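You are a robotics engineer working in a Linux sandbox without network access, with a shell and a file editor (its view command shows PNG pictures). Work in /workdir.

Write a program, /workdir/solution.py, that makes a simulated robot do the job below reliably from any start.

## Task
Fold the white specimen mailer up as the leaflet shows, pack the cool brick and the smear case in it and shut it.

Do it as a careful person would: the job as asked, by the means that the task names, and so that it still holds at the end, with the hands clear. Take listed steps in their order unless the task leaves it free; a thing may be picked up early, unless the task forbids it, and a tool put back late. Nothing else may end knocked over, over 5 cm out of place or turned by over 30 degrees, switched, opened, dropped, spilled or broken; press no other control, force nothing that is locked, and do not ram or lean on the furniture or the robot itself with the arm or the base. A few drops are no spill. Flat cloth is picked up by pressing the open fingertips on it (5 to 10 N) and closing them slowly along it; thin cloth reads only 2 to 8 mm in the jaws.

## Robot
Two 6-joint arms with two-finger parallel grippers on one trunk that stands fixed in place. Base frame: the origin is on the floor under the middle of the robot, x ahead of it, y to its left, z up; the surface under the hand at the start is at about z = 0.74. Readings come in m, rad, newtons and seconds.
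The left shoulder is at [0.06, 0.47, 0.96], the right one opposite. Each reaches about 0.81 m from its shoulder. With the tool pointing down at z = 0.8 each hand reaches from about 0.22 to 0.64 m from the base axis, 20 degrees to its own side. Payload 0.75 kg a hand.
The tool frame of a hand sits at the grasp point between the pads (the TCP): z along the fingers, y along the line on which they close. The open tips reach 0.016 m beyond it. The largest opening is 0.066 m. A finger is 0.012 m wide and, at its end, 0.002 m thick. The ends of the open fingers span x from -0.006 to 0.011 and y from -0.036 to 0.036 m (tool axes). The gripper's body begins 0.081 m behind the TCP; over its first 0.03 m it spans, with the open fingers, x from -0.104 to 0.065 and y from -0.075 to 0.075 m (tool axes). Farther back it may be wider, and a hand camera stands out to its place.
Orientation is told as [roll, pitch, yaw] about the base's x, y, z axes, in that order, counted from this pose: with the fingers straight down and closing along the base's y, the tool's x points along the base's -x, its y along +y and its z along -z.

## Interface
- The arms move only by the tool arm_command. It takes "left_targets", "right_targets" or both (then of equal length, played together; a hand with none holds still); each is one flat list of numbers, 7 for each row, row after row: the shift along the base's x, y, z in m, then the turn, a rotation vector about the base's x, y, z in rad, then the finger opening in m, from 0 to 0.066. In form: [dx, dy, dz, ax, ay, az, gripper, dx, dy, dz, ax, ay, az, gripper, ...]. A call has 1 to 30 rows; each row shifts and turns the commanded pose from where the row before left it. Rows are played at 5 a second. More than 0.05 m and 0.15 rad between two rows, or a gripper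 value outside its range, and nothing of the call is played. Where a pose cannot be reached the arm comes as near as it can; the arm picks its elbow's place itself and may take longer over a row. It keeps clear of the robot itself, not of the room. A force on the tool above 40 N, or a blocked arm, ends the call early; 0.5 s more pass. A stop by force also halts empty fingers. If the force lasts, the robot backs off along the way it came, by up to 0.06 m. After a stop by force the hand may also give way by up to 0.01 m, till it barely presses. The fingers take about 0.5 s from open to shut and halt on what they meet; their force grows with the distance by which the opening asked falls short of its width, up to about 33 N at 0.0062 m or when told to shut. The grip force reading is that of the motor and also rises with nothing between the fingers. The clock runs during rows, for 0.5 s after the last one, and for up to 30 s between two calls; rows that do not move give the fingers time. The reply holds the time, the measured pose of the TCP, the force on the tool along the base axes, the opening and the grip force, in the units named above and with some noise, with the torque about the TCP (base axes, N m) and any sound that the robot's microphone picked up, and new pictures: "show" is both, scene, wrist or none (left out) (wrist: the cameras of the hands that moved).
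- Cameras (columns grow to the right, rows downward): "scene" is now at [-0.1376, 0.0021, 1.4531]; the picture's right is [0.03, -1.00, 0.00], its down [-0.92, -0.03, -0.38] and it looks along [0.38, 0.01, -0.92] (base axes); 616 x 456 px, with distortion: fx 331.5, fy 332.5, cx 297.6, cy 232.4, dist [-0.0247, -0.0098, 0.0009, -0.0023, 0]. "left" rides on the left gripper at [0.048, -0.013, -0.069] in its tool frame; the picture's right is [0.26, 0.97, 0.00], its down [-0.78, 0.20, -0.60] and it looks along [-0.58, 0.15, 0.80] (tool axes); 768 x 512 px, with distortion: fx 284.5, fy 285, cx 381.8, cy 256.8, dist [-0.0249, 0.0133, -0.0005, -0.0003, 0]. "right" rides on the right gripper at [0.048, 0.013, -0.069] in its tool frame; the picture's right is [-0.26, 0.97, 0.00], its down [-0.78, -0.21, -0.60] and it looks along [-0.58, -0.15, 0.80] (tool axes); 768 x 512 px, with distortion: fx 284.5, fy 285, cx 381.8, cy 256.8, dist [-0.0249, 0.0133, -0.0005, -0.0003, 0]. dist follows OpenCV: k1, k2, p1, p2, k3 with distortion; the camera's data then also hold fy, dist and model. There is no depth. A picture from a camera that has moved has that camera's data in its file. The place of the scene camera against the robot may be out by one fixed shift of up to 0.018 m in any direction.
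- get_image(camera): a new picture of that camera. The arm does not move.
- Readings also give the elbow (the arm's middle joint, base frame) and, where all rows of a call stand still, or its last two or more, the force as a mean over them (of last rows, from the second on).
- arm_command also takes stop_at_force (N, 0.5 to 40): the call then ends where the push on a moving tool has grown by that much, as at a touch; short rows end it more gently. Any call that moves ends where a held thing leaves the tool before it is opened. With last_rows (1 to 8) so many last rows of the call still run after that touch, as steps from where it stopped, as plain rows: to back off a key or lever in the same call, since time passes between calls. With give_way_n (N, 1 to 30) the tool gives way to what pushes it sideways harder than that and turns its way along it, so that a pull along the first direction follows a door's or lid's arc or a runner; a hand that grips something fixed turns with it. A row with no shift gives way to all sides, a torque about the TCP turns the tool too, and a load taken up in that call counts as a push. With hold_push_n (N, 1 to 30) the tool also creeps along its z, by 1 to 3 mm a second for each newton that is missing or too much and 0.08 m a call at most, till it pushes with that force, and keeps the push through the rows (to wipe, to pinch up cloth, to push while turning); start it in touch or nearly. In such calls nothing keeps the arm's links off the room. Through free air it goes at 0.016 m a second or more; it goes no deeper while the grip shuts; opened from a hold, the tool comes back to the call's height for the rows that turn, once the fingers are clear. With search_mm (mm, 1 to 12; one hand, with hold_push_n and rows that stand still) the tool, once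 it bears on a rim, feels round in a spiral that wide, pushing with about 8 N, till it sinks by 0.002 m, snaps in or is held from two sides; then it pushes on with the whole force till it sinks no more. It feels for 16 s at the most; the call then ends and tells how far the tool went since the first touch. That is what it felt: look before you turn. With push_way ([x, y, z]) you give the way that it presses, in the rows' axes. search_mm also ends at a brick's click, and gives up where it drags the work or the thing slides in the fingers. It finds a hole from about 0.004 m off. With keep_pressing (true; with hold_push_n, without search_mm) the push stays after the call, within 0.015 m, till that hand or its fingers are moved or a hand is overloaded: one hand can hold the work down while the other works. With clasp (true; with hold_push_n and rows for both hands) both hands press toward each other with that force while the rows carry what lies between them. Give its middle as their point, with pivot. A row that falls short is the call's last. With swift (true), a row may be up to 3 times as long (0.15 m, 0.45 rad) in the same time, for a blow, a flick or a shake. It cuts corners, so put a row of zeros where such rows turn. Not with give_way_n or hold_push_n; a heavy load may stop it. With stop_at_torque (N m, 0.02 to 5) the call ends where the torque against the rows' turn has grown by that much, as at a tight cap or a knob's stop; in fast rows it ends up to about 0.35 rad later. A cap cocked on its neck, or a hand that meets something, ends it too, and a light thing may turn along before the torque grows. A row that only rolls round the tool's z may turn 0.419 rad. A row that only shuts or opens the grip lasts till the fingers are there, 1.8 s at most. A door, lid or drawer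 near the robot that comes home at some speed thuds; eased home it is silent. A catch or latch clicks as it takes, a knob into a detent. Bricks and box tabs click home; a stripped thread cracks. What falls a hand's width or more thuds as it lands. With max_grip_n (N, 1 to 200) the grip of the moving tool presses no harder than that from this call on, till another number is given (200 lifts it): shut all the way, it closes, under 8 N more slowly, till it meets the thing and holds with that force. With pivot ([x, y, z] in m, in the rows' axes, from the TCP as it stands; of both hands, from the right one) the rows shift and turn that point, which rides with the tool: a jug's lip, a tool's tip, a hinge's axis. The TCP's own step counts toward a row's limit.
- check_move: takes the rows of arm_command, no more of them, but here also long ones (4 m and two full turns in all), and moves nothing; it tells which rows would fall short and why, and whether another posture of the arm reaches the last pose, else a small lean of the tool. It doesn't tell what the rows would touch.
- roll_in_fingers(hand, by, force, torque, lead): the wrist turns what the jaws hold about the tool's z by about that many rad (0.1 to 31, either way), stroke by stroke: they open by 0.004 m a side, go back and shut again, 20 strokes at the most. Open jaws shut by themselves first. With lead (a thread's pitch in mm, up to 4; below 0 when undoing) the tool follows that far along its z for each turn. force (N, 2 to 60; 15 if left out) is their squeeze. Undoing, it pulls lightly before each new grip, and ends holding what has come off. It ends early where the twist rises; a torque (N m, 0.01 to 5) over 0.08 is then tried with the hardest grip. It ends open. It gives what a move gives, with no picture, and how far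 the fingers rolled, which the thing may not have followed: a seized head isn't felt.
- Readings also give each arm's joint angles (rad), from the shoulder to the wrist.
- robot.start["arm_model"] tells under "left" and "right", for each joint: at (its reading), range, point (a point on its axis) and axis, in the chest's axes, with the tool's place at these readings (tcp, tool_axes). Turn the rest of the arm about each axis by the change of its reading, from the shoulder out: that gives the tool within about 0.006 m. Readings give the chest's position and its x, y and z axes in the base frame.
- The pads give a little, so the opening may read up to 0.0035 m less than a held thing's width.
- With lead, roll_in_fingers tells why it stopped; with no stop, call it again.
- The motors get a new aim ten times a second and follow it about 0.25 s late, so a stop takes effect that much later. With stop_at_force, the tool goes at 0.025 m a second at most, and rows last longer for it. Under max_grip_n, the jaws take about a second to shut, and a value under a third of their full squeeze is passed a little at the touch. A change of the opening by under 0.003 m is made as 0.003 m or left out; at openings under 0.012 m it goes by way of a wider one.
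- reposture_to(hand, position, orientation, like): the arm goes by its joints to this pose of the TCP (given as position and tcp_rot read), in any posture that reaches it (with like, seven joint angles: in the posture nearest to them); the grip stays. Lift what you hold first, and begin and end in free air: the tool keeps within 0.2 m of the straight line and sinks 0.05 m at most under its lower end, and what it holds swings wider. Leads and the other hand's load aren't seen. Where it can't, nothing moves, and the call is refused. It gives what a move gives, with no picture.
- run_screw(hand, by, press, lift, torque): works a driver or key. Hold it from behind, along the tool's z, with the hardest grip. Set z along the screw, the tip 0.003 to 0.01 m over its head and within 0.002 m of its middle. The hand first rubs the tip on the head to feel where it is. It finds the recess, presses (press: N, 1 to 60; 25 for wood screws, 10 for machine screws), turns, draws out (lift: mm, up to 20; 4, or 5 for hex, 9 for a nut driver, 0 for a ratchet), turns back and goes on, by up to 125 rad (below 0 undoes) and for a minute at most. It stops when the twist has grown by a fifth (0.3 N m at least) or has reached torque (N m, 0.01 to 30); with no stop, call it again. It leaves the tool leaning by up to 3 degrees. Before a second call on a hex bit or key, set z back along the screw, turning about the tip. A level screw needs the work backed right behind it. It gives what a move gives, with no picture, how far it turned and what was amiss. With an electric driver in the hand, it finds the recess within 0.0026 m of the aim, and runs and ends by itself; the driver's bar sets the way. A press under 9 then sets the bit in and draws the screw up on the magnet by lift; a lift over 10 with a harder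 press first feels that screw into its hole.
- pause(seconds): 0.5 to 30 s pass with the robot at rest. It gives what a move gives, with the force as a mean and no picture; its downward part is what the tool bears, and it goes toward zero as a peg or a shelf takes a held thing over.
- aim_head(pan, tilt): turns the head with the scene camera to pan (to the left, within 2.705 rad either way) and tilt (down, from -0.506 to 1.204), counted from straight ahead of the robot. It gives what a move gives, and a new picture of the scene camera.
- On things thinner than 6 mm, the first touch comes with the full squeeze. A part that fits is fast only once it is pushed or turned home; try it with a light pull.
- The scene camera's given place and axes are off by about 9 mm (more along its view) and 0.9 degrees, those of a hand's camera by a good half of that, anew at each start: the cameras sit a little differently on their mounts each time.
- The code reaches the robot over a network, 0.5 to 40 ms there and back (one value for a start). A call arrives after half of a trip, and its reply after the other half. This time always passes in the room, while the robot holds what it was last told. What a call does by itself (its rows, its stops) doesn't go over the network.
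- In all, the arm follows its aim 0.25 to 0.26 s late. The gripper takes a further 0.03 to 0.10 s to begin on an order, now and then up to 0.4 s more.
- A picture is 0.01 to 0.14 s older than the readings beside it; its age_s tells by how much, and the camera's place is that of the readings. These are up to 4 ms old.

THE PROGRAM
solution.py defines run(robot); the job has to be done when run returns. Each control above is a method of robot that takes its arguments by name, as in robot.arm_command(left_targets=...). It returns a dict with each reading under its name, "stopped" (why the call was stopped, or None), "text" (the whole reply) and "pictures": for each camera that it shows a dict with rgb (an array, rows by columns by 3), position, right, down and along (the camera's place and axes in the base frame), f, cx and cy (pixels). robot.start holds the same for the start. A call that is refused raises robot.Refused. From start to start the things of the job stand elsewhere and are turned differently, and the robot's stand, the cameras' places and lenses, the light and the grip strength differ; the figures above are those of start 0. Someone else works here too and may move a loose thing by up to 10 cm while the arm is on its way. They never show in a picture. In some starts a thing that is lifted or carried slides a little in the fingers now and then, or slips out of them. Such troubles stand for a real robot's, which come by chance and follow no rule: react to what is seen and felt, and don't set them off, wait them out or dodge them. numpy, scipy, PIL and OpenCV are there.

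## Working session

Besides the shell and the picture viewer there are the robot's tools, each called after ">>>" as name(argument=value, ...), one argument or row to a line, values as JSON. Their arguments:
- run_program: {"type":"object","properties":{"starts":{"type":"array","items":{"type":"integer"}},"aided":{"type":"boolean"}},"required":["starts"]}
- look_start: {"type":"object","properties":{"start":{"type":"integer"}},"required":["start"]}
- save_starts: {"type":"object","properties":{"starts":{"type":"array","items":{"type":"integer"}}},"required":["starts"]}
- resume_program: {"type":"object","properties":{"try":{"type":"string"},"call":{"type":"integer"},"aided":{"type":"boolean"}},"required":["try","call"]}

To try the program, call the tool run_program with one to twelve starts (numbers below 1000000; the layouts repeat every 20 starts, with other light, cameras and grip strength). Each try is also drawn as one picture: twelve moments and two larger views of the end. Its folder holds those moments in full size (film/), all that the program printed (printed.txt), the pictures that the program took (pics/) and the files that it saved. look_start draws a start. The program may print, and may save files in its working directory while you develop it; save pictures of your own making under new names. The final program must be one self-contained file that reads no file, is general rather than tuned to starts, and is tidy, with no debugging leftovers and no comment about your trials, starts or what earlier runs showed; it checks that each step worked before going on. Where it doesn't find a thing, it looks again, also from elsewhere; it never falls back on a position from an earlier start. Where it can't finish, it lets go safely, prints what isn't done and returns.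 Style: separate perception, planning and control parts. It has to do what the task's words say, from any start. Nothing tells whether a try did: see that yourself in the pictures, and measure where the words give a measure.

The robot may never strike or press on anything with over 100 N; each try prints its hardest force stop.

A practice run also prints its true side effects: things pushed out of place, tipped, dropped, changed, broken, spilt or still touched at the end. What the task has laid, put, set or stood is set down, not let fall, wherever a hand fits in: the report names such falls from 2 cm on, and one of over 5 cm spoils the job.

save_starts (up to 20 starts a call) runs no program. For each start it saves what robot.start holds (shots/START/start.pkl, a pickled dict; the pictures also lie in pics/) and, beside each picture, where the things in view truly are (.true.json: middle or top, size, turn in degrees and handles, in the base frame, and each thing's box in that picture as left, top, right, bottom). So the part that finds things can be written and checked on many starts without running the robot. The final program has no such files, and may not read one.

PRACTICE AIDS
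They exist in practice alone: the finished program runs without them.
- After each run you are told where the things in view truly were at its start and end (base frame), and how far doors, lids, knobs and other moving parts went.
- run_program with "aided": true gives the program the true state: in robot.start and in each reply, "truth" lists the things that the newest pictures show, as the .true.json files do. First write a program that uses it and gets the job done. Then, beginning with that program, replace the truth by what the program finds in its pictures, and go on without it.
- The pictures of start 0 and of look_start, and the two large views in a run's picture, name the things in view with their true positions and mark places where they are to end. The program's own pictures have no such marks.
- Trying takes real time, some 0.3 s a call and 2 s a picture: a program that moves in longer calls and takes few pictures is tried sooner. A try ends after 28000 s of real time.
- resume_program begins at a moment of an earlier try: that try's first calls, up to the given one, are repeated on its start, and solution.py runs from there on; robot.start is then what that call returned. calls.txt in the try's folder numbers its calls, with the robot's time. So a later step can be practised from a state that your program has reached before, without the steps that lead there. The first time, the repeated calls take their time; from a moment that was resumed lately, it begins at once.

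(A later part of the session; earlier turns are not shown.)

```bash
cd /workdir && ls && ls runs && wc -l src/* dev/*.py && cat src/a_geometry.py
```

```text
dev
pics
runs
shots
solution.py
src
start0
002_start3
003_start12
003_start18
004_start12
005_start1
005_start12
005_start2
006_start12
007_start12
  230 src/a_geometry.py
  232 src/b_perception.py
  183 src/c_control.py
   35 src/d_plan.py
   27 src/e_job.py
   20 dev/base0.py
   14 dev/cam0.py
   67 dev/fit0.py
   16 dev/kin0.py
   33 dev/kin1.py
   50 dev/lib.py
   12 dev/sheet.py
  919 total
"""Folds the specimen mailer, packs the cool brick and the smear case, and shuts the lid."""
import cv2
import numpy as np
from scipy.optimize import least_squares
from scipy.spatial.transform import Rotation

# ======================================================================================
# Geometry: frames, the arms, the hands and the mailer
# ======================================================================================

MM = 0.001
HANDS = ("left", "right")
SIDE = {"left": 1, "right": -1}
OTHER = {"left": "right", "right": "left"}
TABLE_Z = 0.74
OPEN = 0.066


class Unfinished(Exception):
    """A step of the job could not be done."""


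def rot_x(a):
    c, s = np.cos(a), np.sin(a)
    return np.array([[1.0, 0, 0], [0, c, -s], [0, s, c]])


def rot_y(a):
    c, s = np.cos(a), np.sin(a)
    return np.array([[c, 0, s], [0, 1.0, 0], [-s, 0, c]])


def rot_z(a):
    c, s = np.cos(a), np.sin(a)
    return np.array([[c, -s, 0], [s, c, 0], [0, 0, 1.0]])


def rot_vec(v):
    return cv2.Rodrigues(np.asarray(v, float))[0]


def vec_rot(matrix):
    return Rotation.from_matrix(matrix).as_rotvec()


def unit(v):
    v = np.asarray(v, float)
    return v / np.linalg.norm(v)


def wrap(angle):
    return (angle + np.pi) % (2 * np.pi) - np.pi


class Pose:
    """A rigid placement: rotation matrix R and position p."""

    def __init__(self, p=(0, 0, 0), R=None):
        self.p = np.array(p, float)
        self.R = np.eye(3) if R is None else np.array(R, float)

    def __matmul__(self, other):
        if isinstance(other, Pose):
            return Pose(self.p + self.R @ other.p, self.R @ other.R)
        return np.asarray(other, float) @ self.R.T + self.p

    def inverse(self):
        return Pose(-self.R.T @ self.p, self.R.T)

    def shifted(self, by):
        return Pose(self.p + by, self.R)

    def toward(self, other, share):
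        turn = vec_rot(other.R @ self.R.T)
        return Pose(self.p + share * (other.p - self.p), rot_vec(share * turn) @ self.R)

    def gap(self, other):
        """Distance and angle to another pose."""
        return np.linalg.norm(other.p - self.p), np.linalg.norm(vec_rot(other.R @ self.R.T))


def nudge(six):
    """The small pose change given by a rotation vector and a shift."""
    return Pose(six[3:6], rot_vec(six[:3]))


def table_pose(x, y, yaw, z=TABLE_Z):
    return Pose((x, y, z), rot_z(yaw))


def yaw_of(pose):
    return np.arctan2(pose.R[1, 0], pose.R[0, 0])


# ---- the arms ----

FINGERS_DOWN = np.diag([-1.0, 1.0, -1.0])
UPPER_ARM, FOREARM, WRIST_TO_TCP = np.array([0.05955, 0, 0.3]), 0.3, 0.2
JOINT_RANGE = np.array([[-3.054, 3.054], [-1.815, 1.221], [0.035, 3.106],
                        [-3.054, 3.054], [-1.832, 2.199], [-3.054, 3.054]])


def shoulder(hand):
    return np.array([0.06, 0.47 * SIDE[hand], 0.96])


def arm_chain(hand, q):
    """Tool pose, and a point on each joint's axis with that axis, at joint angles q."""
    s = -SIDE[hand]
    waist = rot_z(s * q[0])
    upper = waist @ rot_y(q[1])
    fore = upper @ rot_y(q[2])
    rolled = fore @ rot_z(s * q[3])
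    tool = rolled @ rot_y(q[4]) @ rot_z(s * q[5])
    root = shoulder(hand)
    elbow = root + upper @ UPPER_ARM
    wrist = elbow + FOREARM * fore[:, 2]
    points = np.array([root, root, elbow, wrist, wrist, wrist])
    axes = np.array([(0, 0, s), waist[:, 1], waist[:, 1], s * fore[:, 2], rolled[:, 1], s * tool[:, 2]])
    return Pose(wrist + WRIST_TO_TCP * tool[:, 2], tool), points, axes


def forward(hand, q):
    return arm_chain(hand, q)[0]


def inverse(hand, pose, like=None):
    """Elbow-up joint angles for a tool pose, with the wrist posture nearest to `like`; None if too far."""
    s = -SIDE[hand]
    wrist = pose.p - WRIST_TO_TCP * pose.R[:, 2] - shoulder(hand)
    upper, bend = np.linalg.norm(UPPER_ARM), np.arctan2(UPPER_ARM[0], UPPER_ARM[2])
    cosine = (wrist @ wrist - upper ** 2 - FOREARM ** 2) / (2 * upper * FOREARM)
    if abs(cosine) > 1:
        return None
    heading, elbow = np.arctan2(wrist[1], wrist[0]), np.arccos(cosine)
    lift = (np.arctan2(np.hypot(wrist[0], wrist[1]), wrist[2]) - bend
            - np.arctan2(FOREARM * np.sin(elbow), upper + FOREARM * cosine))
    rest = (rot_z(heading) @ rot_y(lift + elbow + bend)).T @ pose.R
    roll, pitch = np.arctan2(rest[1, 2], rest[0, 2]), np.arccos(np.clip(rest[2, 2], -1, 1))
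    spin = np.arctan2(rest[2, 1], -rest[2, 0])
    plain = np.array([s * heading, lift, elbow + bend, s * roll, pitch, s * spin])
    if like is None:
        return plain
    flipped = np.r_[plain[:3], wrap(plain[3] + np.pi), -pitch, wrap(plain[5] + np.pi)]
    return min(plain, flipped, key=lambda q: np.abs(q - like).sum())


def weight_torques(hand, q):
    """Rough torque of the arm's own weight about each joint."""
    tool, points, axes = arm_chain(hand, q)
    lumps = ((0.8, (points[1] + points[2]) / 2, 1), (0.9, (points[2] + points[4]) / 2, 2),
             (0.9, (points[4] + tool.p) / 2, 5))
    torques = np.zeros(6)
    for mass, centre, last in lumps:
        arm = centre - points[:last + 1]
        torques[:last + 1] += 9.8 * mass * (arm[:, 0] * axes[:last + 1, 1] - arm[:, 1] * axes[:last + 1, 0])
    return torques


def jacobian(hand, q):
    """Speed of the TCP (three rows) and turn of the tool (three rows) for each joint."""
    tool, points, axes = arm_chain(hand, q)
    return np.vstack([np.cross(axes, tool.p - points).T, axes.T])


# ---- the mailer: u runs from the front wall to the lid, v to the left, w up ----

CARD = 2.8 * MM
BASE_U, BASE_V = 56.5 * MM, 98.2 * MM
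EAR_V, TOP_V, INNER_V, INNER_END = 94.8 * MM, 156.4 * MM, 163.1 * MM, 220.4 * MM
LID_U, TUCK_U, TUCK_END, WING_V = 114.4 * MM, 224.4 * MM, 276.9 * MM, 87.2 * MM


class Panel:
    """One flat piece of the blank: its outline (mm), and the crease that joins it to its parent."""

    def __init__(self, parent, pivot, axis, outline):
        self.parent = parent
        self.pivot = np.array([pivot[0], pivot[1], CARD / 2])
        self.axis = np.array([axis[0], axis[1], 0.0])
        points = np.array(outline, float) * MM
        ahead = np.roll(points, -1, 0)
        anticlockwise = (points[:, 0] * ahead[:, 1] - points[:, 1] * ahead[:, 0]).sum() > 0
        self.outline = points if anticlockwise else points[::-1]


def blank_panels():
    def both_sides(half):
        return half + [(u, -v) for u, v in half[::-1]]

    def both_ends(half):
        return half + [(-u, v) for u, v in half[::-1]]

    ear = [(59.5, 94.8), (59.5, 144.3), (63.5, 148.2), (96.7, 148.2), (110.8, 123.1), (112.6, 94.8)]
    wing = [(117.2, 87.2), (118.8, 96), (122.6, 104), (129, 112), (137.8, 120), (149.6, 128.4),
            (163.7, 136.6), (200.9, 136.6), (218.4, 87.2)]
    panels = {
        "base": Panel(None, (0, 0), (1, 0), both_sides([(-56.5, 98.2), (56.5, 98.2)])),
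        "front": Panel("base", (-BASE_U, 0), (0, 1), both_sides(
            [(-104.2, 3), (-107.5, 8.3), (-114.7, 11), (-114.7, 96.3), (-56.5, 96.3)])),
        "back": Panel("base", (BASE_U, 0), (0, -1), both_sides([(56.5, 96.3), (114.4, 96.3)])),
        "lid": Panel("back", (LID_U, 0), (0, -1), both_sides([(114.4, 88.3), (224.4, 88.3)])),
        "tuck": Panel("lid", (TUCK_U, 0), (0, -1), both_sides(
            [(224.4, 82.7), (255, 82.7), (263.5, 81), (270.5, 76.3), (275.2, 69.3), (276.9, 61)])),
    }
    for side, s in SIDE.items():
        def add(name, parent, v, outline):
            panels[f"{side} {name}"] = Panel(parent, (0, s * v), (s, 0), [(a, s * b) for a, b in outline])

        add("front ear", "front", EAR_V, [(-u, v) for u, v in ear])
        add("back ear", "back", EAR_V, ear)
        add("wing", "lid", WING_V, wing)
        add("outer", "base", BASE_V, both_ends([(58, 98.2), (58, 156.4)]))
        add("top", f"{side} outer", TOP_V, both_ends([(54, 156.4), (54, 163.1)]))
        add("inner", f"{side} top", INNER_V, both_ends([(54, 163.1), (50.8, 220.4)]))
    return panels


PANELS = blank_panels()
CREASES = [name for name in PANELS if name != "base"]


def panel_poses(angles):
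    """Where each panel is in the mailer's frame, for crease angles in rad (flat where not given)."""
    poses = {"base": Pose()}
    for name in CREASES:
        panel = PANELS[name]
        turn = rot_vec(panel.axis * angles.get(name, 0.0))
        poses[name] = poses[panel.parent] @ Pose(panel.pivot - turn @ panel.pivot, turn)
    return poses
```

```bash
cd /workdir && cat src/b_perception.py src/c_control.py
```

```text
# ======================================================================================
# Perception
# ======================================================================================

class View:
    """One picture with its lens, and the pose of its camera as read and as now believed."""

    def __init__(self, camera, picture, joints=None, tool=None):
        self.camera, self.joints = camera, joints
        self.focal = np.array([picture["f"], picture.get("fy", picture["f"])], float)
        self.centre = np.array([picture["cx"], picture["cy"]], float)
        self.dist = np.array(picture.get("dist", np.zeros(5)), float)
        axes = np.array([picture["right"], picture["down"], picture["along"]], float).T
        self.read = Pose(picture["position"], Rotation.from_matrix(axes).as_matrix())
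        self.mount = None if tool is None else tool.inverse() @ self.read
        self.pose = self.read
        self.raw = np.asarray(picture["rgb"])

    @property
    def rgb(self):
        return cv2.GaussianBlur(self.raw.astype(np.float32), (0, 0), 0.7)

    def project(self, points, pose=None):
        pose = pose or self.pose
        local = (points - pose.p) @ pose.R
        depth = np.maximum(local[..., 2], 1e-3)
        x, y = local[..., 0] / depth, local[..., 1] / depth
        k1, k2, p1, p2, k3 = self.dist
        r2 = np.minimum(x * x + y * y, 3.0)
        radial = 1 + r2 * (k1 + r2 * (k2 + r2 * k3))
        bent = np.stack([x * radial + 2 * p1 * x * y + p2 * (r2 + 2 * x * x),
                         y * radial + p1 * (r2 + 2 * y * y) + 2 * p2 * x * y], -1)
        return bent * self.focal + self.centre

    def rays(self, pixels):
        lens = np.array([[self.focal[0], 0, self.centre[0]], [0, self.focal[1], self.centre[1]], [0, 0, 1]])
        flat = cv2.undistortPoints(np.asarray(pixels, float).reshape(-1, 1, 2), lens, self.dist)[:, 0]
        return np.c_[flat, np.ones(len(flat))] @ self.pose.R.T

    def on_level(self, pixels, z):
        rays = self.rays(pixels)
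        return self.pose.p + rays * ((z - self.pose.p[2]) / rays[:, 2])[:, None]

    def top_view(self, frame, us, vs, height):
        """The picture as laid on a plane of `frame`; rows run along u, columns along v."""
        u, v = np.meshgrid(us, vs, indexing="ij")
        return sample(self.rgb, self.project(frame @ np.stack([u, v, np.full_like(u, height)], -1)))


def sample(image, pixels):
    grid = np.clip(pixels, -50, 5000).astype(np.float32)
    return cv2.remap(image, grid[..., 0], grid[..., 1], cv2.INTER_LINEAR, borderMode=cv2.BORDER_CONSTANT)


def warmth(rgb):
    """Red against blue: about 0 on card, clearly negative on the table, whatever the shade."""
    return np.log((rgb[..., 0] + 6) / (rgb[..., 2] + 6))


def card_or_table(rgb):
    """+1 where a top view shows card, -1 where it shows the table, 0 elsewhere."""
    grey, warm = rgb.mean(-1), warmth(rgb)
    lit = grey > 0.42 * np.percentile(grey, 97)
    if lit.sum() < 50:
        return np.zeros(grey.shape, np.float32)
    cold, white = np.percentile(warm[lit], 15), np.median(warm[rgb[..., 0] >= np.percentile(rgb[..., 0], 96)])
    split = (cold + white) / 2
    return (lit * np.where(warm > split, 1.0 * (warm < white + 0.2), -1.0)).astype(np.float32)


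def match_blank(view, frame, reach, turns, scales=(1.0,)):
    """Best match of the flat blank's shape near `frame`: (score, shift u, shift v, turn, scale)."""
    cell, half = 4 * MM, 0.32
    grid = np.arange(-half - reach, half + reach, cell)
    seen = card_or_table(view.top_view(frame, grid, grid, CARD))
    size = int(2 * half / cell)
    best = (-np.inf,)
    for scale in scales:
        for turn in turns:
            shape = np.zeros((size, size), np.uint8)
            for panel in PANELS.values():
                corners = (panel.outline @ rot_z(turn)[:2, :2].T * scale + half) / cell
                cv2.fillPoly(shape, [np.round(corners[:, ::-1] * 16).astype(np.int32)], 1, shift=4)
            template = 2 * shape.astype(np.float32) - cv2.dilate(shape, np.ones((11, 11), np.uint8))
            _, top, _, (column, row) = cv2.minMaxLoc(cv2.matchTemplate(seen, template, cv2.TM_CCORR))
            score = top / np.abs(template).sum() * scale
            if score > best[0]:
                best = (score, row * cell - reach, column * cell - reach, turn, scale)
    return best


def rim_samples(step=4 * MM):
    """Points along the free rim of each panel in the flat blank, with the outward direction."""
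    samples = {}
    for name, panel in PANELS.items():
        found = []
        for a, b in zip(panel.outline, np.roll(panel.outline, -1, 0)):
            length = np.linalg.norm(b - a)
            if length < 9 * MM:
                continue
            count = max(1, int((length - 3 * MM) / step))
            along = (b - a) / length
            for distance in 1.5 * MM + (np.arange(count) + 0.5) / count * (length - 3 * MM):
                found.append(np.r_[a + distance * along, along[1], -along[0]])
        samples[name] = np.array(found).reshape(-1, 4)
    return samples


def inside_polygon(outline, points):
    a, b = outline[None], np.roll(outline, -1, 0)[None]
    x, y = points[:, :1], points[:, 1:2]
    straddles = (a[..., 1] > y) != (b[..., 1] > y)
    crossing = a[..., 0] + (y - a[..., 1]) * (b[..., 0] - a[..., 0]) / (b[..., 1] - a[..., 1] + 1e-12)
    return (straddles & (x < crossing)).sum(1) % 2 == 1


def flat_rim():
    """The flat blank's outer rim: points on its upper face, and outward directions."""
    rim = np.vstack(list(rim_samples().values()))
    covered = np.zeros(len(rim), bool)
    for panel in PANELS.values():
        covered |= inside_polygon(panel.outline, rim[:, :2] + 6 * MM * rim[:, 2:])
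    rim = rim[~covered]
    return np.c_[rim[:, :2], np.full(len(rim), CARD)], np.c_[rim[:, 2:], np.zeros(len(rim))]


FLAT_RIM, FLAT_OUTWARD = flat_rim()


def image_normals(view, points, along, outward, pose=None):
    """Pixels of edge points and the edge's outward unit normal in the picture."""
    pixels = view.project(points, pose)
    tangent = view.project(points + MM * along, pose) - pixels
    normals = tangent[:, ::-1] * (1, -1) / (np.linalg.norm(tangent, axis=1, keepdims=True) + 1e-9)
    sense = np.sign(((view.project(points + MM * outward, pose) - pixels) * normals).sum(1))
    return pixels, normals * sense[:, None]


def strongest_step(strength, allowed, offsets, radius):
    """For each row of a profile, the offset of its best allowed peak, and that peak's height."""
    rows = np.arange(len(strength))
    peaks = np.zeros(strength.shape, bool)
    peaks[:, 1:-1] = (strength[:, 1:-1] >= strength[:, :-2]) & (strength[:, 1:-1] >= strength[:, 2:])
    score = strength * (peaks & allowed) * np.exp(-0.5 * (offsets / radius) ** 2)
    k = np.clip(score.argmax(1), 1, len(offsets) - 2)
    a, b, c = strength[rows, k - 1], strength[rows, k], strength[rows, k + 1]
    fine = np.clip(0.5 * (a - c) / np.minimum(a - 2 * b + c, -1e-3), -1, 1)
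    return offsets[k] + fine * (offsets[1] - offsets[0]), b * (score[rows, k] > 0)


def card_edges(rgb, pixels, normals, radius):
    """Finds the step from card to table along each normal: the pixels, and which were found."""
    offsets = np.arange(-radius - 5, radius + 5.01, 0.5)
    profile = sample(rgb, pixels[:, None] + offsets[None, :, None] * normals[:, None])
    inner, outer = profile[:, 4:-16], profile[:, 20:]
    strength = profile[:, 9:-11, 0] - profile[:, 11:-9, 0]
    allowed = ((warmth(inner) - warmth(outer) > 0.2) & (inner[..., 0] > 1.25 * outer[..., 0])
               & (outer[..., 2] > 0.42 * inner[..., 2]))
    offset, height = strongest_step(strength, allowed, offsets[10:-10], radius)
    return pixels + offset[:, None] * normals, height > 5


class Sighting:
    """The flat blank's rim as found in one view, and the camera's pose against the blank."""

    def __init__(self, view, blank):
        self.view = view
        _, du, dv, turn, scale = match_blank(view, blank, 0.12, np.radians(np.arange(-9, 9.1, 3)), (0.93, 1.0, 1.07))
        relative = (blank @ table_pose(du, dv, turn, 0)).inverse() @ view.pose
        self.camera = Pose(relative.p / scale, relative.R)
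        rgb, along = view.rgb, np.cross((0, 0, 1), FLAT_OUTWARD)
        for radius in (20, 12, 8, 5, 3, 3):
            pixels, normals = image_normals(view, FLAT_RIM, along, FLAT_OUTWARD, self.camera)
            found, ok = card_edges(rgb, pixels, normals, radius)
            self.points, self.pixels, self.normals = FLAT_RIM[ok], found[ok], normals[ok]
            fit = least_squares(
                lambda x: np.r_[self.misfit(self.camera @ nudge(x)), radius * x[:3], 10 * radius * x[3:]],
                np.zeros(6), loss="cauchy", f_scale=max(0.4, radius / 6), x_scale=0.01, max_nfev=15)
            self.camera = self.camera @ nudge(fit.x)
        misfit = self.misfit(self.camera)
        close = np.abs(misfit) < 0.7
        self.good = close.sum() > max(90, 0.75 * len(misfit))
        slopes = np.array([(self.misfit(self.camera @ nudge(1e-5 * e)) - misfit)[close] / 1e-5 for e in np.eye(6)])
        doubt = np.linalg.inv(slopes @ slopes.T / 0.7 ** 2 + np.eye(6)) + np.diag([0.0012] * 3 + [0.0003] * 3) ** 2
        self.weights = np.linalg.cholesky(np.linalg.inv(doubt)).T

    def misfit(self, camera):
        return ((self.view.project(self.points, camera) - self.pixels) * self.normals).sum(1)

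    def disagreement(self, camera):
        """How far another camera pose is from the sighted one, in units of what is to be expected."""
        change = self.camera.inverse() @ camera
        return self.weights @ np.r_[cv2.Rodrigues(change.R)[0][:, 0], change.p]


class Calibration:
    """What the readings miss: each arm's joint offsets, and how each camera sits on its mount."""

    SPREAD = np.r_[[0.03, 0.015, 0.015, 0.06, 0.06, 0.06], [0.007] * 3, [0.004] * 3]

    def __init__(self):
        self.values = {"left": np.zeros(12), "right": np.zeros(12), "scene": np.zeros(6)}

    def offsets(self, hand):
        return self.values[hand][:6]

    def camera_pose(self, view, values=None):
        own = (values or self.values)[view.camera]
        if view.camera == "scene":
            return view.read @ nudge(own)
        return forward(view.camera, view.joints + own[:6]) @ view.mount @ nudge(own[6:])

    def solve(self, sightings, blank):
        """Fits it all to sightings of the blank lying still: the blank's pose, and each sighting's strain."""
        def unpack(x):
            return {"left": x[:12], "right": x[12:24], "scene": x[24:30]}, blank @ table_pose(*x[30:34])

        def strains(x):
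            values, pose = unpack(x)
            return np.array([s.disagreement(pose.inverse() @ self.camera_pose(s.view, values)) for s in sightings])

        spread = np.r_[self.SPREAD, self.SPREAD, [0.015] * 3, [0.012] * 3, 0.05, 0.05, 0.1, 0.0005]
        x, trust = np.zeros(len(spread)), np.ones(len(sightings))
        for _ in range(4):
            x = least_squares(lambda y: np.r_[(strains(y) * trust[:, None]).ravel(), y / spread], x,
                              x_scale=spread, max_nfev=8).x
            strain = np.sqrt((strains(x) ** 2).mean(1))
            trust = 1 / np.sqrt(1 + (strain / 1.5) ** 2)
        self.values, pose = unpack(x)
        return pose, strain


# ======================================================================================
# Control
# ======================================================================================

MOVING_JOINTS = [0, 1, 3, 4, 5, 6]


class Arm:
    """One soft arm: where it is, what it was last told, and how far its joints trail their command."""

    SAG = np.array([0, 2.6, 2.0, 0, 3.0, 0]) * 1e-3            # rad for each N m of weight
    DRAG = np.array([2.5, 3.2, 4.0, 2.6, 3.6, 3.2]) * 1e-3     # rad, against the joint's motion
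    DRAG_BY_LOAD = np.array([0, 1.4, 1.05, 0, 0, 0]) * 1e-3

    def __init__(self, hand, reply):
        self.hand = hand
        self.read(reply)
        self.aim = self.reading
        self.grip = OPEN
        self.sense = np.zeros(6)
        self.bias = self.SAG * weight_torques(hand, self.joints)

    def read(self, reply):
        def value(name):
            return np.array(reply[f"{self.hand}_{name}"], float)

        self.reading = Pose(value("position"), Rotation.from_euler("xyz", value("tcp_rot")).as_matrix() @ FINGERS_DOWN)
        coarse = value("joint angles")[MOVING_JOINTS]
        off = forward(self.hand, coarse)
        error = np.r_[(self.reading.p - off.p) / 0.1e-3, vec_rot(self.reading.R @ off.R.T) / 0.5e-3]
        slopes = jacobian(self.hand, coarse) / np.array([0.1e-3] * 3 + [0.5e-3] * 3)[:, None]
        self.joints = coarse + np.linalg.solve(slopes.T @ slopes + np.eye(6) / 1.5e-3 ** 2, slopes.T @ error)
        self.width, self.force = float(value("width")), value("contact_force")

    def lead(self, q, sense):
        """How far the command must be ahead of joint angles q that are moving in that sense."""
        load = weight_torques(self.hand, q)
        return self.bias - self.SAG * load + (self.DRAG + self.DRAG_BY_LOAD * np.abs(load)) * sense

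    def commands(self, joint_path):
        """The aims that make the joints follow the path."""
        aims, turning_point = [], self.joints.copy()
        self.travel = np.zeros(6)
        for q in joint_path:
            moved = q - turning_point
            going = (np.abs(moved) > 1.2e-3) | (moved * self.sense > 0)
            sense = np.where(going, np.sign(moved), self.sense)
            self.travel = np.where(sense == self.sense, self.travel, 0) + np.abs(moved) * going
            turning_point, self.sense = np.where(going, q, turning_point), sense
            aims.append(forward(self.hand, q + self.lead(q, self.sense)))
        return aims

    def learn(self):
        """After a move through free air, takes up what the model of the joints missed."""
        told = inverse(self.hand, self.aim, self.joints)
        if told is not None and abs(self.joints[4]) > 0.15:
            missed = told - self.joints - self.lead(self.joints, self.sense)
            self.bias = self.bias + np.where(self.travel > 4e-3, 0.6, 0.35) * np.clip(missed, -0.02, 0.02)


class Rig:
    """The robot's two arms and its cameras, in true coordinates."""

    def __init__(self, robot):
        self.robot = robot
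        self.reply = robot.start
        self.calibration = Calibration()
        self.arms = {hand: Arm(hand, robot.start) for hand in HANDS}
        self.sounds = ""

    def take(self, reply):
        self.reply = reply
        for arm in self.arms.values():
            arm.read(reply)

    def joints(self, hand):
        return self.arms[hand].joints + self.calibration.offsets(hand)

    def tool(self, hand):
        return forward(hand, self.joints(hand))

    def look(self, camera):
        picture = self.robot.get_image(camera=camera)["pictures"][camera]
        arm = self.arms.get(camera)
        view = View(camera, picture, arm.joints, arm.reading) if arm else View(camera, picture)
        view.pose = self.calibration.camera_pose(view)
        return view

    def solve_path(self, hand, poses):
        path, q = [], self.joints(hand)
        for pose in poses:
            q = inverse(hand, pose, q)
            if q is None:
                raise Unfinished(f"the {hand} hand cannot reach {np.round(pose.p, 3)}")
            path.append(q)
        return path

    def play(self, joint_paths, grips=None, free=True, **options):
        """Plays paths of true joint angles, one entry a row; `grips` holds an opening or one for each row."""
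        count = max(len(path) for path in joint_paths.values())
        rows = {}
        for hand, path in joint_paths.items():
            arm = self.arms[hand]
            path = [q - self.calibration.offsets(hand) for q in path]
            grip = np.atleast_1d((grips or {}).get(hand, arm.grip))
            aims = arm.commands(path)
            rows[hand] = [(aims[min(k, len(aims) - 1)], grip[min(k, len(grip) - 1)]) for k in range(count)]
        rows = self.within_limits(rows)
        for first in range(0, len(next(iter(rows.values()))), 30):
            if not self.send({hand: part[first:first + 30] for hand, part in rows.items()}, options):
                return False
        if free is not False:
            for hand in (joint_paths if free is True else free):
                self.arms[hand].learn()
        return True

    def within_limits(self, rows):
        """Splits rows that are too long for the robot."""
        split = {hand: [] for hand in rows}
        before = {hand: self.arms[hand].aim for hand in rows}
        for step in zip(*rows.values()):
            step = dict(zip(rows, step))
            parts = max(int(np.max(np.divide(before[hand].gap(aim), (0.048, 0.145)))) + 1
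                        for hand, (aim, _) in step.items())
            for hand, (aim, grip) in step.items():
                split[hand] += [(before[hand].toward(aim, (k + 1) / parts), grip) for k in range(parts)]
                before[hand] = aim
        return split

    def send(self, rows, options):
        targets = {}
        for hand, part in rows.items():
            arm, flat = self.arms[hand], []
            for aim, grip in part:
                arm.grip = float(np.clip(grip, 0, OPEN))
                flat += [*(aim.p - arm.aim.p), *vec_rot(aim.R @ arm.aim.R.T), arm.grip]
                arm.aim = aim
            targets[f"{hand}_targets"] = [float(x) for x in flat]
        self.take(self.robot.arm_command(show="none", **targets, **options))
        text = self.reply["text"]
        for hand in rows:
            if self.reply["stopped"] or f"{hand} hand out of reach" in text:
                self.arms[hand].aim, self.arms[hand].sense = self.arms[hand].reading, np.zeros(6)
        return not self.reply["stopped"] and "out of reach" not in text

    def follow(self, paths, grips=None, step=4 * MM, free=False, **options):
        """Leads the hands in straight lines through their lists of poses, in step with each other."""
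        dense = {hand: [] for hand in paths}
        openings = {hand: [] for hand in paths}
        before = {hand: self.tool(hand) for hand in paths}
        for k in range(max(len(path) for path in paths.values())):
            goals = {hand: path[min(k, len(path) - 1)] for hand, path in paths.items()}
            parts = max(int(np.max(np.divide(before[hand].gap(goal), (step, min(0.13, 9 * step))))) + 1
                        for hand, goal in goals.items())
            for hand, goal in goals.items():
                dense[hand] += [before[hand].toward(goal, (j + 1) / parts) for j in range(parts)]
                grip = np.atleast_1d((grips or {}).get(hand, self.arms[hand].grip))
                openings[hand] += [grip[min(k, len(grip) - 1)]] * parts
            before = goals
        return self.play({hand: self.solve_path(hand, dense[hand]) for hand in paths}, openings, free, **options)

    def travel(self, goals, grips=None):
        """Swings the hands through free air to their goals, joint by joint."""
        ends = {hand: self.solve_path(hand, [goal])[0] for hand, goal in goals.items()}
        starts = {hand: self.joints(hand) for hand in goals}
        count = 3 + int(max(np.max(np.abs(ends[hand] - starts[hand]) / (0.05, 0.06, 0.08, 0.12, 0.1, 0.12))
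                            for hand in goals))
        shares = np.sin(np.linspace(0, np.pi / 2, count + 1)[1:]) * 0.4 + np.linspace(0, 1, count + 1)[1:] * 0.6
        return self.play({hand: [starts[hand] + s * (ends[hand] - starts[hand]) for s in shares] for hand in goals},
                         grips)

    def settle(self, goals, tolerance=1.2 * MM, tries=3):
        """Creeps the last millimetres to the goals in free air."""
        for _ in range(tries):
            off = {hand: goal for hand, goal in goals.items() if self.tool(hand).gap(goal)[0] > tolerance}
            if not off:
                break
            self.follow({hand: [goal] for hand, goal in off.items()}, step=2 * MM, free=True)

    def grip(self, openings, rows=3, **options):
        self.send({hand: [(self.arms[hand].aim, width)] * rows for hand, width in openings.items()}, options)
```

```bash
cd /workdir && cat src/d_plan.py src/e_job.py dev/lib.py dev/sheet.py solution.py
```

```text
# ======================================================================================
# Planning
# ======================================================================================

TIP = np.array([4 * MM, 0, 16.5 * MM])


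def rpy_pose(position, roll, pitch, yaw):
    return Pose(position, rot_z(yaw) @ rot_y(pitch) @ rot_x(roll) @ FINGERS_DOWN)


def parked(hand):
    return rpy_pose((0.30, 0.40 * SIDE[hand], 1.0), 0, 0, 0)


def hand_pose(point, heading, tilt, spin=0.0, contact=TIP):
    """Tool pose with `contact` (tool frame) at `point`; angles in degrees.

    The fingers lean by `tilt` from straight down so that they point along `heading`.
    At no `spin` they close across that heading, with the camera on the low side.
    """
    R = rot_z(np.radians(heading)) @ rot_y(-np.radians(tilt)) @ rot_z(np.radians(spin)) @ FINGERS_DOWN
    return Pose(np.asarray(point, float) - R @ contact, R)


def survey_poses(hand, blank):
    """Hand poses from which the camera sees the blank, in postures that differ in every joint."""
    s = SIDE[hand]
    shift = np.clip(s * blank.p[1], -0.02, 0.12)
    spots = [(0.30, 0.10, 0.93, 0, 0, 0.5), (0.33, 0.08, 0.92, -0.6, 0, 0), (0.30, 0.08, 0.84, -0.15, -0.3, -0.3),
             (0.36, 0.24, 0.87, -0.55, 0, -1.57), (0.33, 0.15, 0.96, 0.1, 0.2, -1.57),
             (0.44, 0.17, 0.90, -0.2, 0.3, -2.1), (0.42, 0.11, 0.92, -0.35, 0, -2.8)]
    return [rpy_pose((x, s * (y + shift), z), s * roll, pitch, s * yaw) for x, y, z, roll, pitch, yaw in spots]


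# ======================================================================================
# The job
# ======================================================================================

def find_blank(view):
    middle = table_pose(0.35, 0, 0)
    score, du, dv, turn, _ = match_blank(view, middle, 0.3, np.radians(np.arange(-60, 61, 4)))
    return score, middle @ table_pose(du, dv, turn, 0)


def survey(rig):
    rig.travel({hand: parked(hand) for hand in HANDS})
    rig.take(rig.robot.aim_head(pan=0.0, tilt=0.95))
    view = rig.look("scene")
    score, blank = find_blank(view)
    sightings = [Sighting(view, blank)]
    for hand in HANDS:
        for pose in survey_poses(hand, blank):
            rig.travel({hand: pose})
            rig.grip({hand: OPEN}, rows=2)
            sightings.append(Sighting(rig.look(hand), blank))
        rig.travel({hand: parked(hand)})
    blank, strain = rig.calibration.solve([s for s in sightings if s.good], blank)
    print(score, [s.good for s in sightings], strain)
    return blank
import glob,pickle,json
for _f in sorted(glob.glob('/workdir/src/[a-y]_*.py')): exec(compile(open(_f).read(),_f,'exec'))
np.set_printoptions(precision=2,suppress=True,linewidth=200)
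def mkview(cam,r,pic=None):
    pic=pic or r['pictures'][cam]
    if cam=='scene': return View(cam,pic)
    tool=Pose(r[cam+'_position'],Rotation.from_euler('xyz',r[cam+'_tcp_rot']).as_matrix()@FINGERS_DOWN)
    qm=np.array(r[cam+'_joint angles'])[[0,1,3,4,5,6]]; q=inverse(cam,tool,qm)
    if q is None or abs(q-qm).max()>0.01: q=qm
    return View(cam,pic,q,tool)
NAMES={'front wall':'front','back wall':'back','tuck flap':'tuck','lid':'lid'}
for _s in HANDS:
    for a,b in (('front ear','front ear'),('back ear','back ear'),('lid wing','wing'),('outer wall','outer'),('wall top','top'),('inner wall','inner')): NAMES[f'{_s} {a}']=f'{_s} {b}'
def truth(reply):
    ang={};other={}
    for t in reply.get('truth',[]):
        n=t['name'].replace('white specimen mailer','').strip()
        if 'now' in t: ang[NAMES[n]]=t['now']
        else: other[n or 'box']=t
    return ang,other
def short(n): return ''.join(w[0] for w in n.split()).upper() if ' ' in n else n
def tell(rig,tag=''):
    ang,o=truth(rig.reply); b=o.get('box',{})
    extra=[l for l in rig.reply['text'].split('\n') if not l.startswith(('time_s','left_','right_','chest','head')) and 'joints allow' not in l]
    print(f"#{rig.robot.n} {tag}",' '.join(f'{short(k)}={v:.0f}' for k,v in sorted(ang.items()) if abs(v)>0.9),f'n{len(ang)}',[round(x*1000) for x in b.get('centre',[])],b.get('yaw'),b.get('tilt') or '',*extra)
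class Counter:
    def __init__(s,r,n=0): s._r=r; s.n=n; s.start=r.start; s.Refused=r.Refused
    def __getattr__(s,k):
        f=getattr(s._r,k)
        def g(**kw): s.n+=1; return f(**kw)
        return g
def save(rig,name,**kw):
    r=rig.robot; rig.robot=None; rep=rig.reply; rig.reply=None
    d=dict(arms={h:dict(vars(a),aim=(a.aim.p,a.aim.R),reading=None) for h,a in rig.arms.items()},cal=rig.calibration.values,n=r.n,kw={k:(('Pose',v.p,v.R) if isinstance(v,Pose) else v) for k,v in kw.items()})
    pickle.dump(d,open(name+'.pkl','wb')); rig.robot=r; rig.reply=rep; print('saved',name,'at call',r.n)
def load(robot,path):
    d=pickle.load(open(path,'rb')); rig=Rig(Counter(robot,d['n'])); rig.calibration.values=d['cal']
    for h,a in rig.arms.items():
        v=d['arms'][h]; a.aim=Pose(*v['aim']); a.grip=v['grip']; a.sense=v['sense']; a.bias=v['bias']
    return rig,{k:(Pose(*v[1:]) if isinstance(v,tuple) and v[0]=='Pose' else v) for k,v in d['kw'].items()}
def tip(rig,h,box,c=TIP): return (box.inverse()@rig.tool(h)@c)*1000
def M(*a): return np.array(a,float)*MM
def snap(rig,name,cams=('scene',)):
    ims=[]
    for c in cams:
        v=rig.look(c); im=v.raw[...,::-1]
        if c=='scene': im=cv2.resize(im[60:330,130:490],None,fx=512/270,fy=512/270,interpolation=cv2.INTER_CUBIC)
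        else: im=im[::-1,::-1]
        ims.append(im)
    cv2.imwrite(f'v_{rig.robot.n:03d}_{name}.jpg',np.hstack(ims))
import sys,glob,cv2,numpy as np,os
run=sys.argv[1] if len(sys.argv)>1 and sys.argv[1]!='-' else sorted(glob.glob('/workdir/runs/*'),key=os.path.getmtime)[-1]
fs=sorted(glob.glob(run+'/v_*.jpg'),key=lambda f:int(os.path.basename(f).split('_')[1]))
if len(sys.argv)>2: a,b=map(int,sys.argv[2].split(':')); fs=fs[a:b]
ims=[]
for f in fs:
    im=cv2.imread(f); cv2.putText(im,os.path.basename(f)[2:-4],(5,30),0,1,(0,255,255),2); ims.append(im)
W=max(i.shape[1] for i in ims); ims=[cv2.copyMakeBorder(i,0,0,0,W-i.shape[1],0) for i in ims]
best=max(range(1,7),key=lambda c:min(1700/(c*W),1300/(512*-(-len(ims)//c))))
while len(ims)%best: ims.append(ims[0]*0)
S=np.vstack([np.hstack(ims[i:i+best]) for i in range(0,len(ims),best)]); k=min(1,1700/S.shape[1],1300/S.shape[0])
cv2.imwrite('/tmp/a.png',cv2.resize(S,None,fx=k,fy=k,interpolation=cv2.INTER_AREA)); print(run,len(fs))
exec(open('/workdir/dev/lib.py').read())
def run(robot):
    rig,kw=load(robot,'/workdir/runs/006_start12/s0.pkl'); B=kw['blank']
    L=lambda *p: B@hand_pose(M(*p),-90,20)
    R=lambda *p: B@hand_pose(M(*p),90,40,90)
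    rig.travel({'left':L(0,60,60),'right':R(0,-235,60)})
    rig.follow({'left':[L(0,60,12)],'right':[R(0,-235,10)]},step=0.01,free=True)
    rig.settle({'left':L(0,60,10),'right':R(0,-235,8)})
    rig.look('scene')
    for z in (6,3,0,-3,-6):
        rig.follow({'left':[L(0,60,z)],'right':[R(0,-235,max(z,-3))]},step=0.002)
        print(z,tip(rig,'left',B),rig.arms['left'].force,tip(rig,'right',B),rig.arms['right'].force)
    snap(rig,'down',('scene','right'))
    for v,z in ((-228,-1),(-224,-1),(-221,-1),(-218,-1),(-217,2),(-217,5),(-216,10),(-214,20)):
        rig.follow({'right':[R(0,v,z)]},step=0.002)
        tell(rig,f"{v},{z} {tip(rig,'right',B)} {rig.arms['right'].force}")
    snap(rig,'up',('scene','right'))
```

```bash
cd /workdir && python dev/sheet.py runs/007_start12; ls runs/007_start12; cat runs/007_start12/printed.txt; ls start0/pics
```

```text
runs/007_start12 2
calls.txt
film
film.png
pics
printed.txt
solution.py
v_063_down.jpg
v_073_up.jpg
6 [-0.51 58.31  6.4 ] [-2.5  2.2  1. ] [  -0.77 -235.9     5.28] [-2.  -1.2  1.7]
3 [-0.74 58.1   5.2 ] [-3.   3.2  3.9] [  -1.41 -236.12    3.11] [-3.1 -0.9  2.5]
0 [ 1.02 56.03  4.99] [-4.2  5.   9.1] [  -0.41 -235.79    1.  ] [-2.2 -0.8  4.7]
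-3 [ 1.78 55.11  4.73] [-0.2  0.5 15.7] [  -0.07 -235.87    0.79] [-8.2 -8.3 19.3]
-6 [ 2.4  54.56  4.76] [-6.2  7.3 18.2] [  -0.07 -235.95    0.79] [-7.3 -5.5 17.2]
#64 -228,-1 [  -0.02 -235.77    0.77] [ -9.6 -13.9  20.3]  n12 [339, 1, 741] -88.0 
#65 -224,-1 [   0.05 -235.71    0.74] [-13.2 -17.3  22.7]  n12 [339, 1, 741] -88.0 
#66 -221,-1 [   0.22 -235.55    0.76] [-14.4 -20.9  27.6]  n12 [339, 1, 741] -88.0 
#67 -218,-1 [   0.93 -234.61    1.04] [0.  1.3 2. ]  n12 [339, 0, 741] -88.0  stops so far: 1, the hardest at 45 N stopped in row 9 (right hand): the force on the tool passed its limit at 45 N (the readings are from after the stop); the commanded pose is now the measured one
#68 -217,2 [   6.48 -230.33    0.91] [-11.  -19.7  24.6]  n12 [339, 0, 741] -88.0  stops so far: 1, the hardest at 45 N
#69 -217,5 [   5.87 -222.63    1.11] [ 0.4 -3.8 -0.2]  n12 [339, 2, 741] -88.0  stops so far: 1, the hardest at 45 N
#70 -216,10 [   3.16 -215.81    8.35] [-0.1  0.1 -2.9]  n12 [339, 4, 742] -88.0  stops so far: 1, the hardest at 45 N
#71 -214,20 [   3.91 -214.48   16.57] [ 2.8  0.5 -3.7]  n12 [339, 4, 742] -88.0  stops so far: 1, the hardest at 45 N
000_left.json
000_left.png
000_right.json
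000_right.png
000_scene.json
000_scene.png
```

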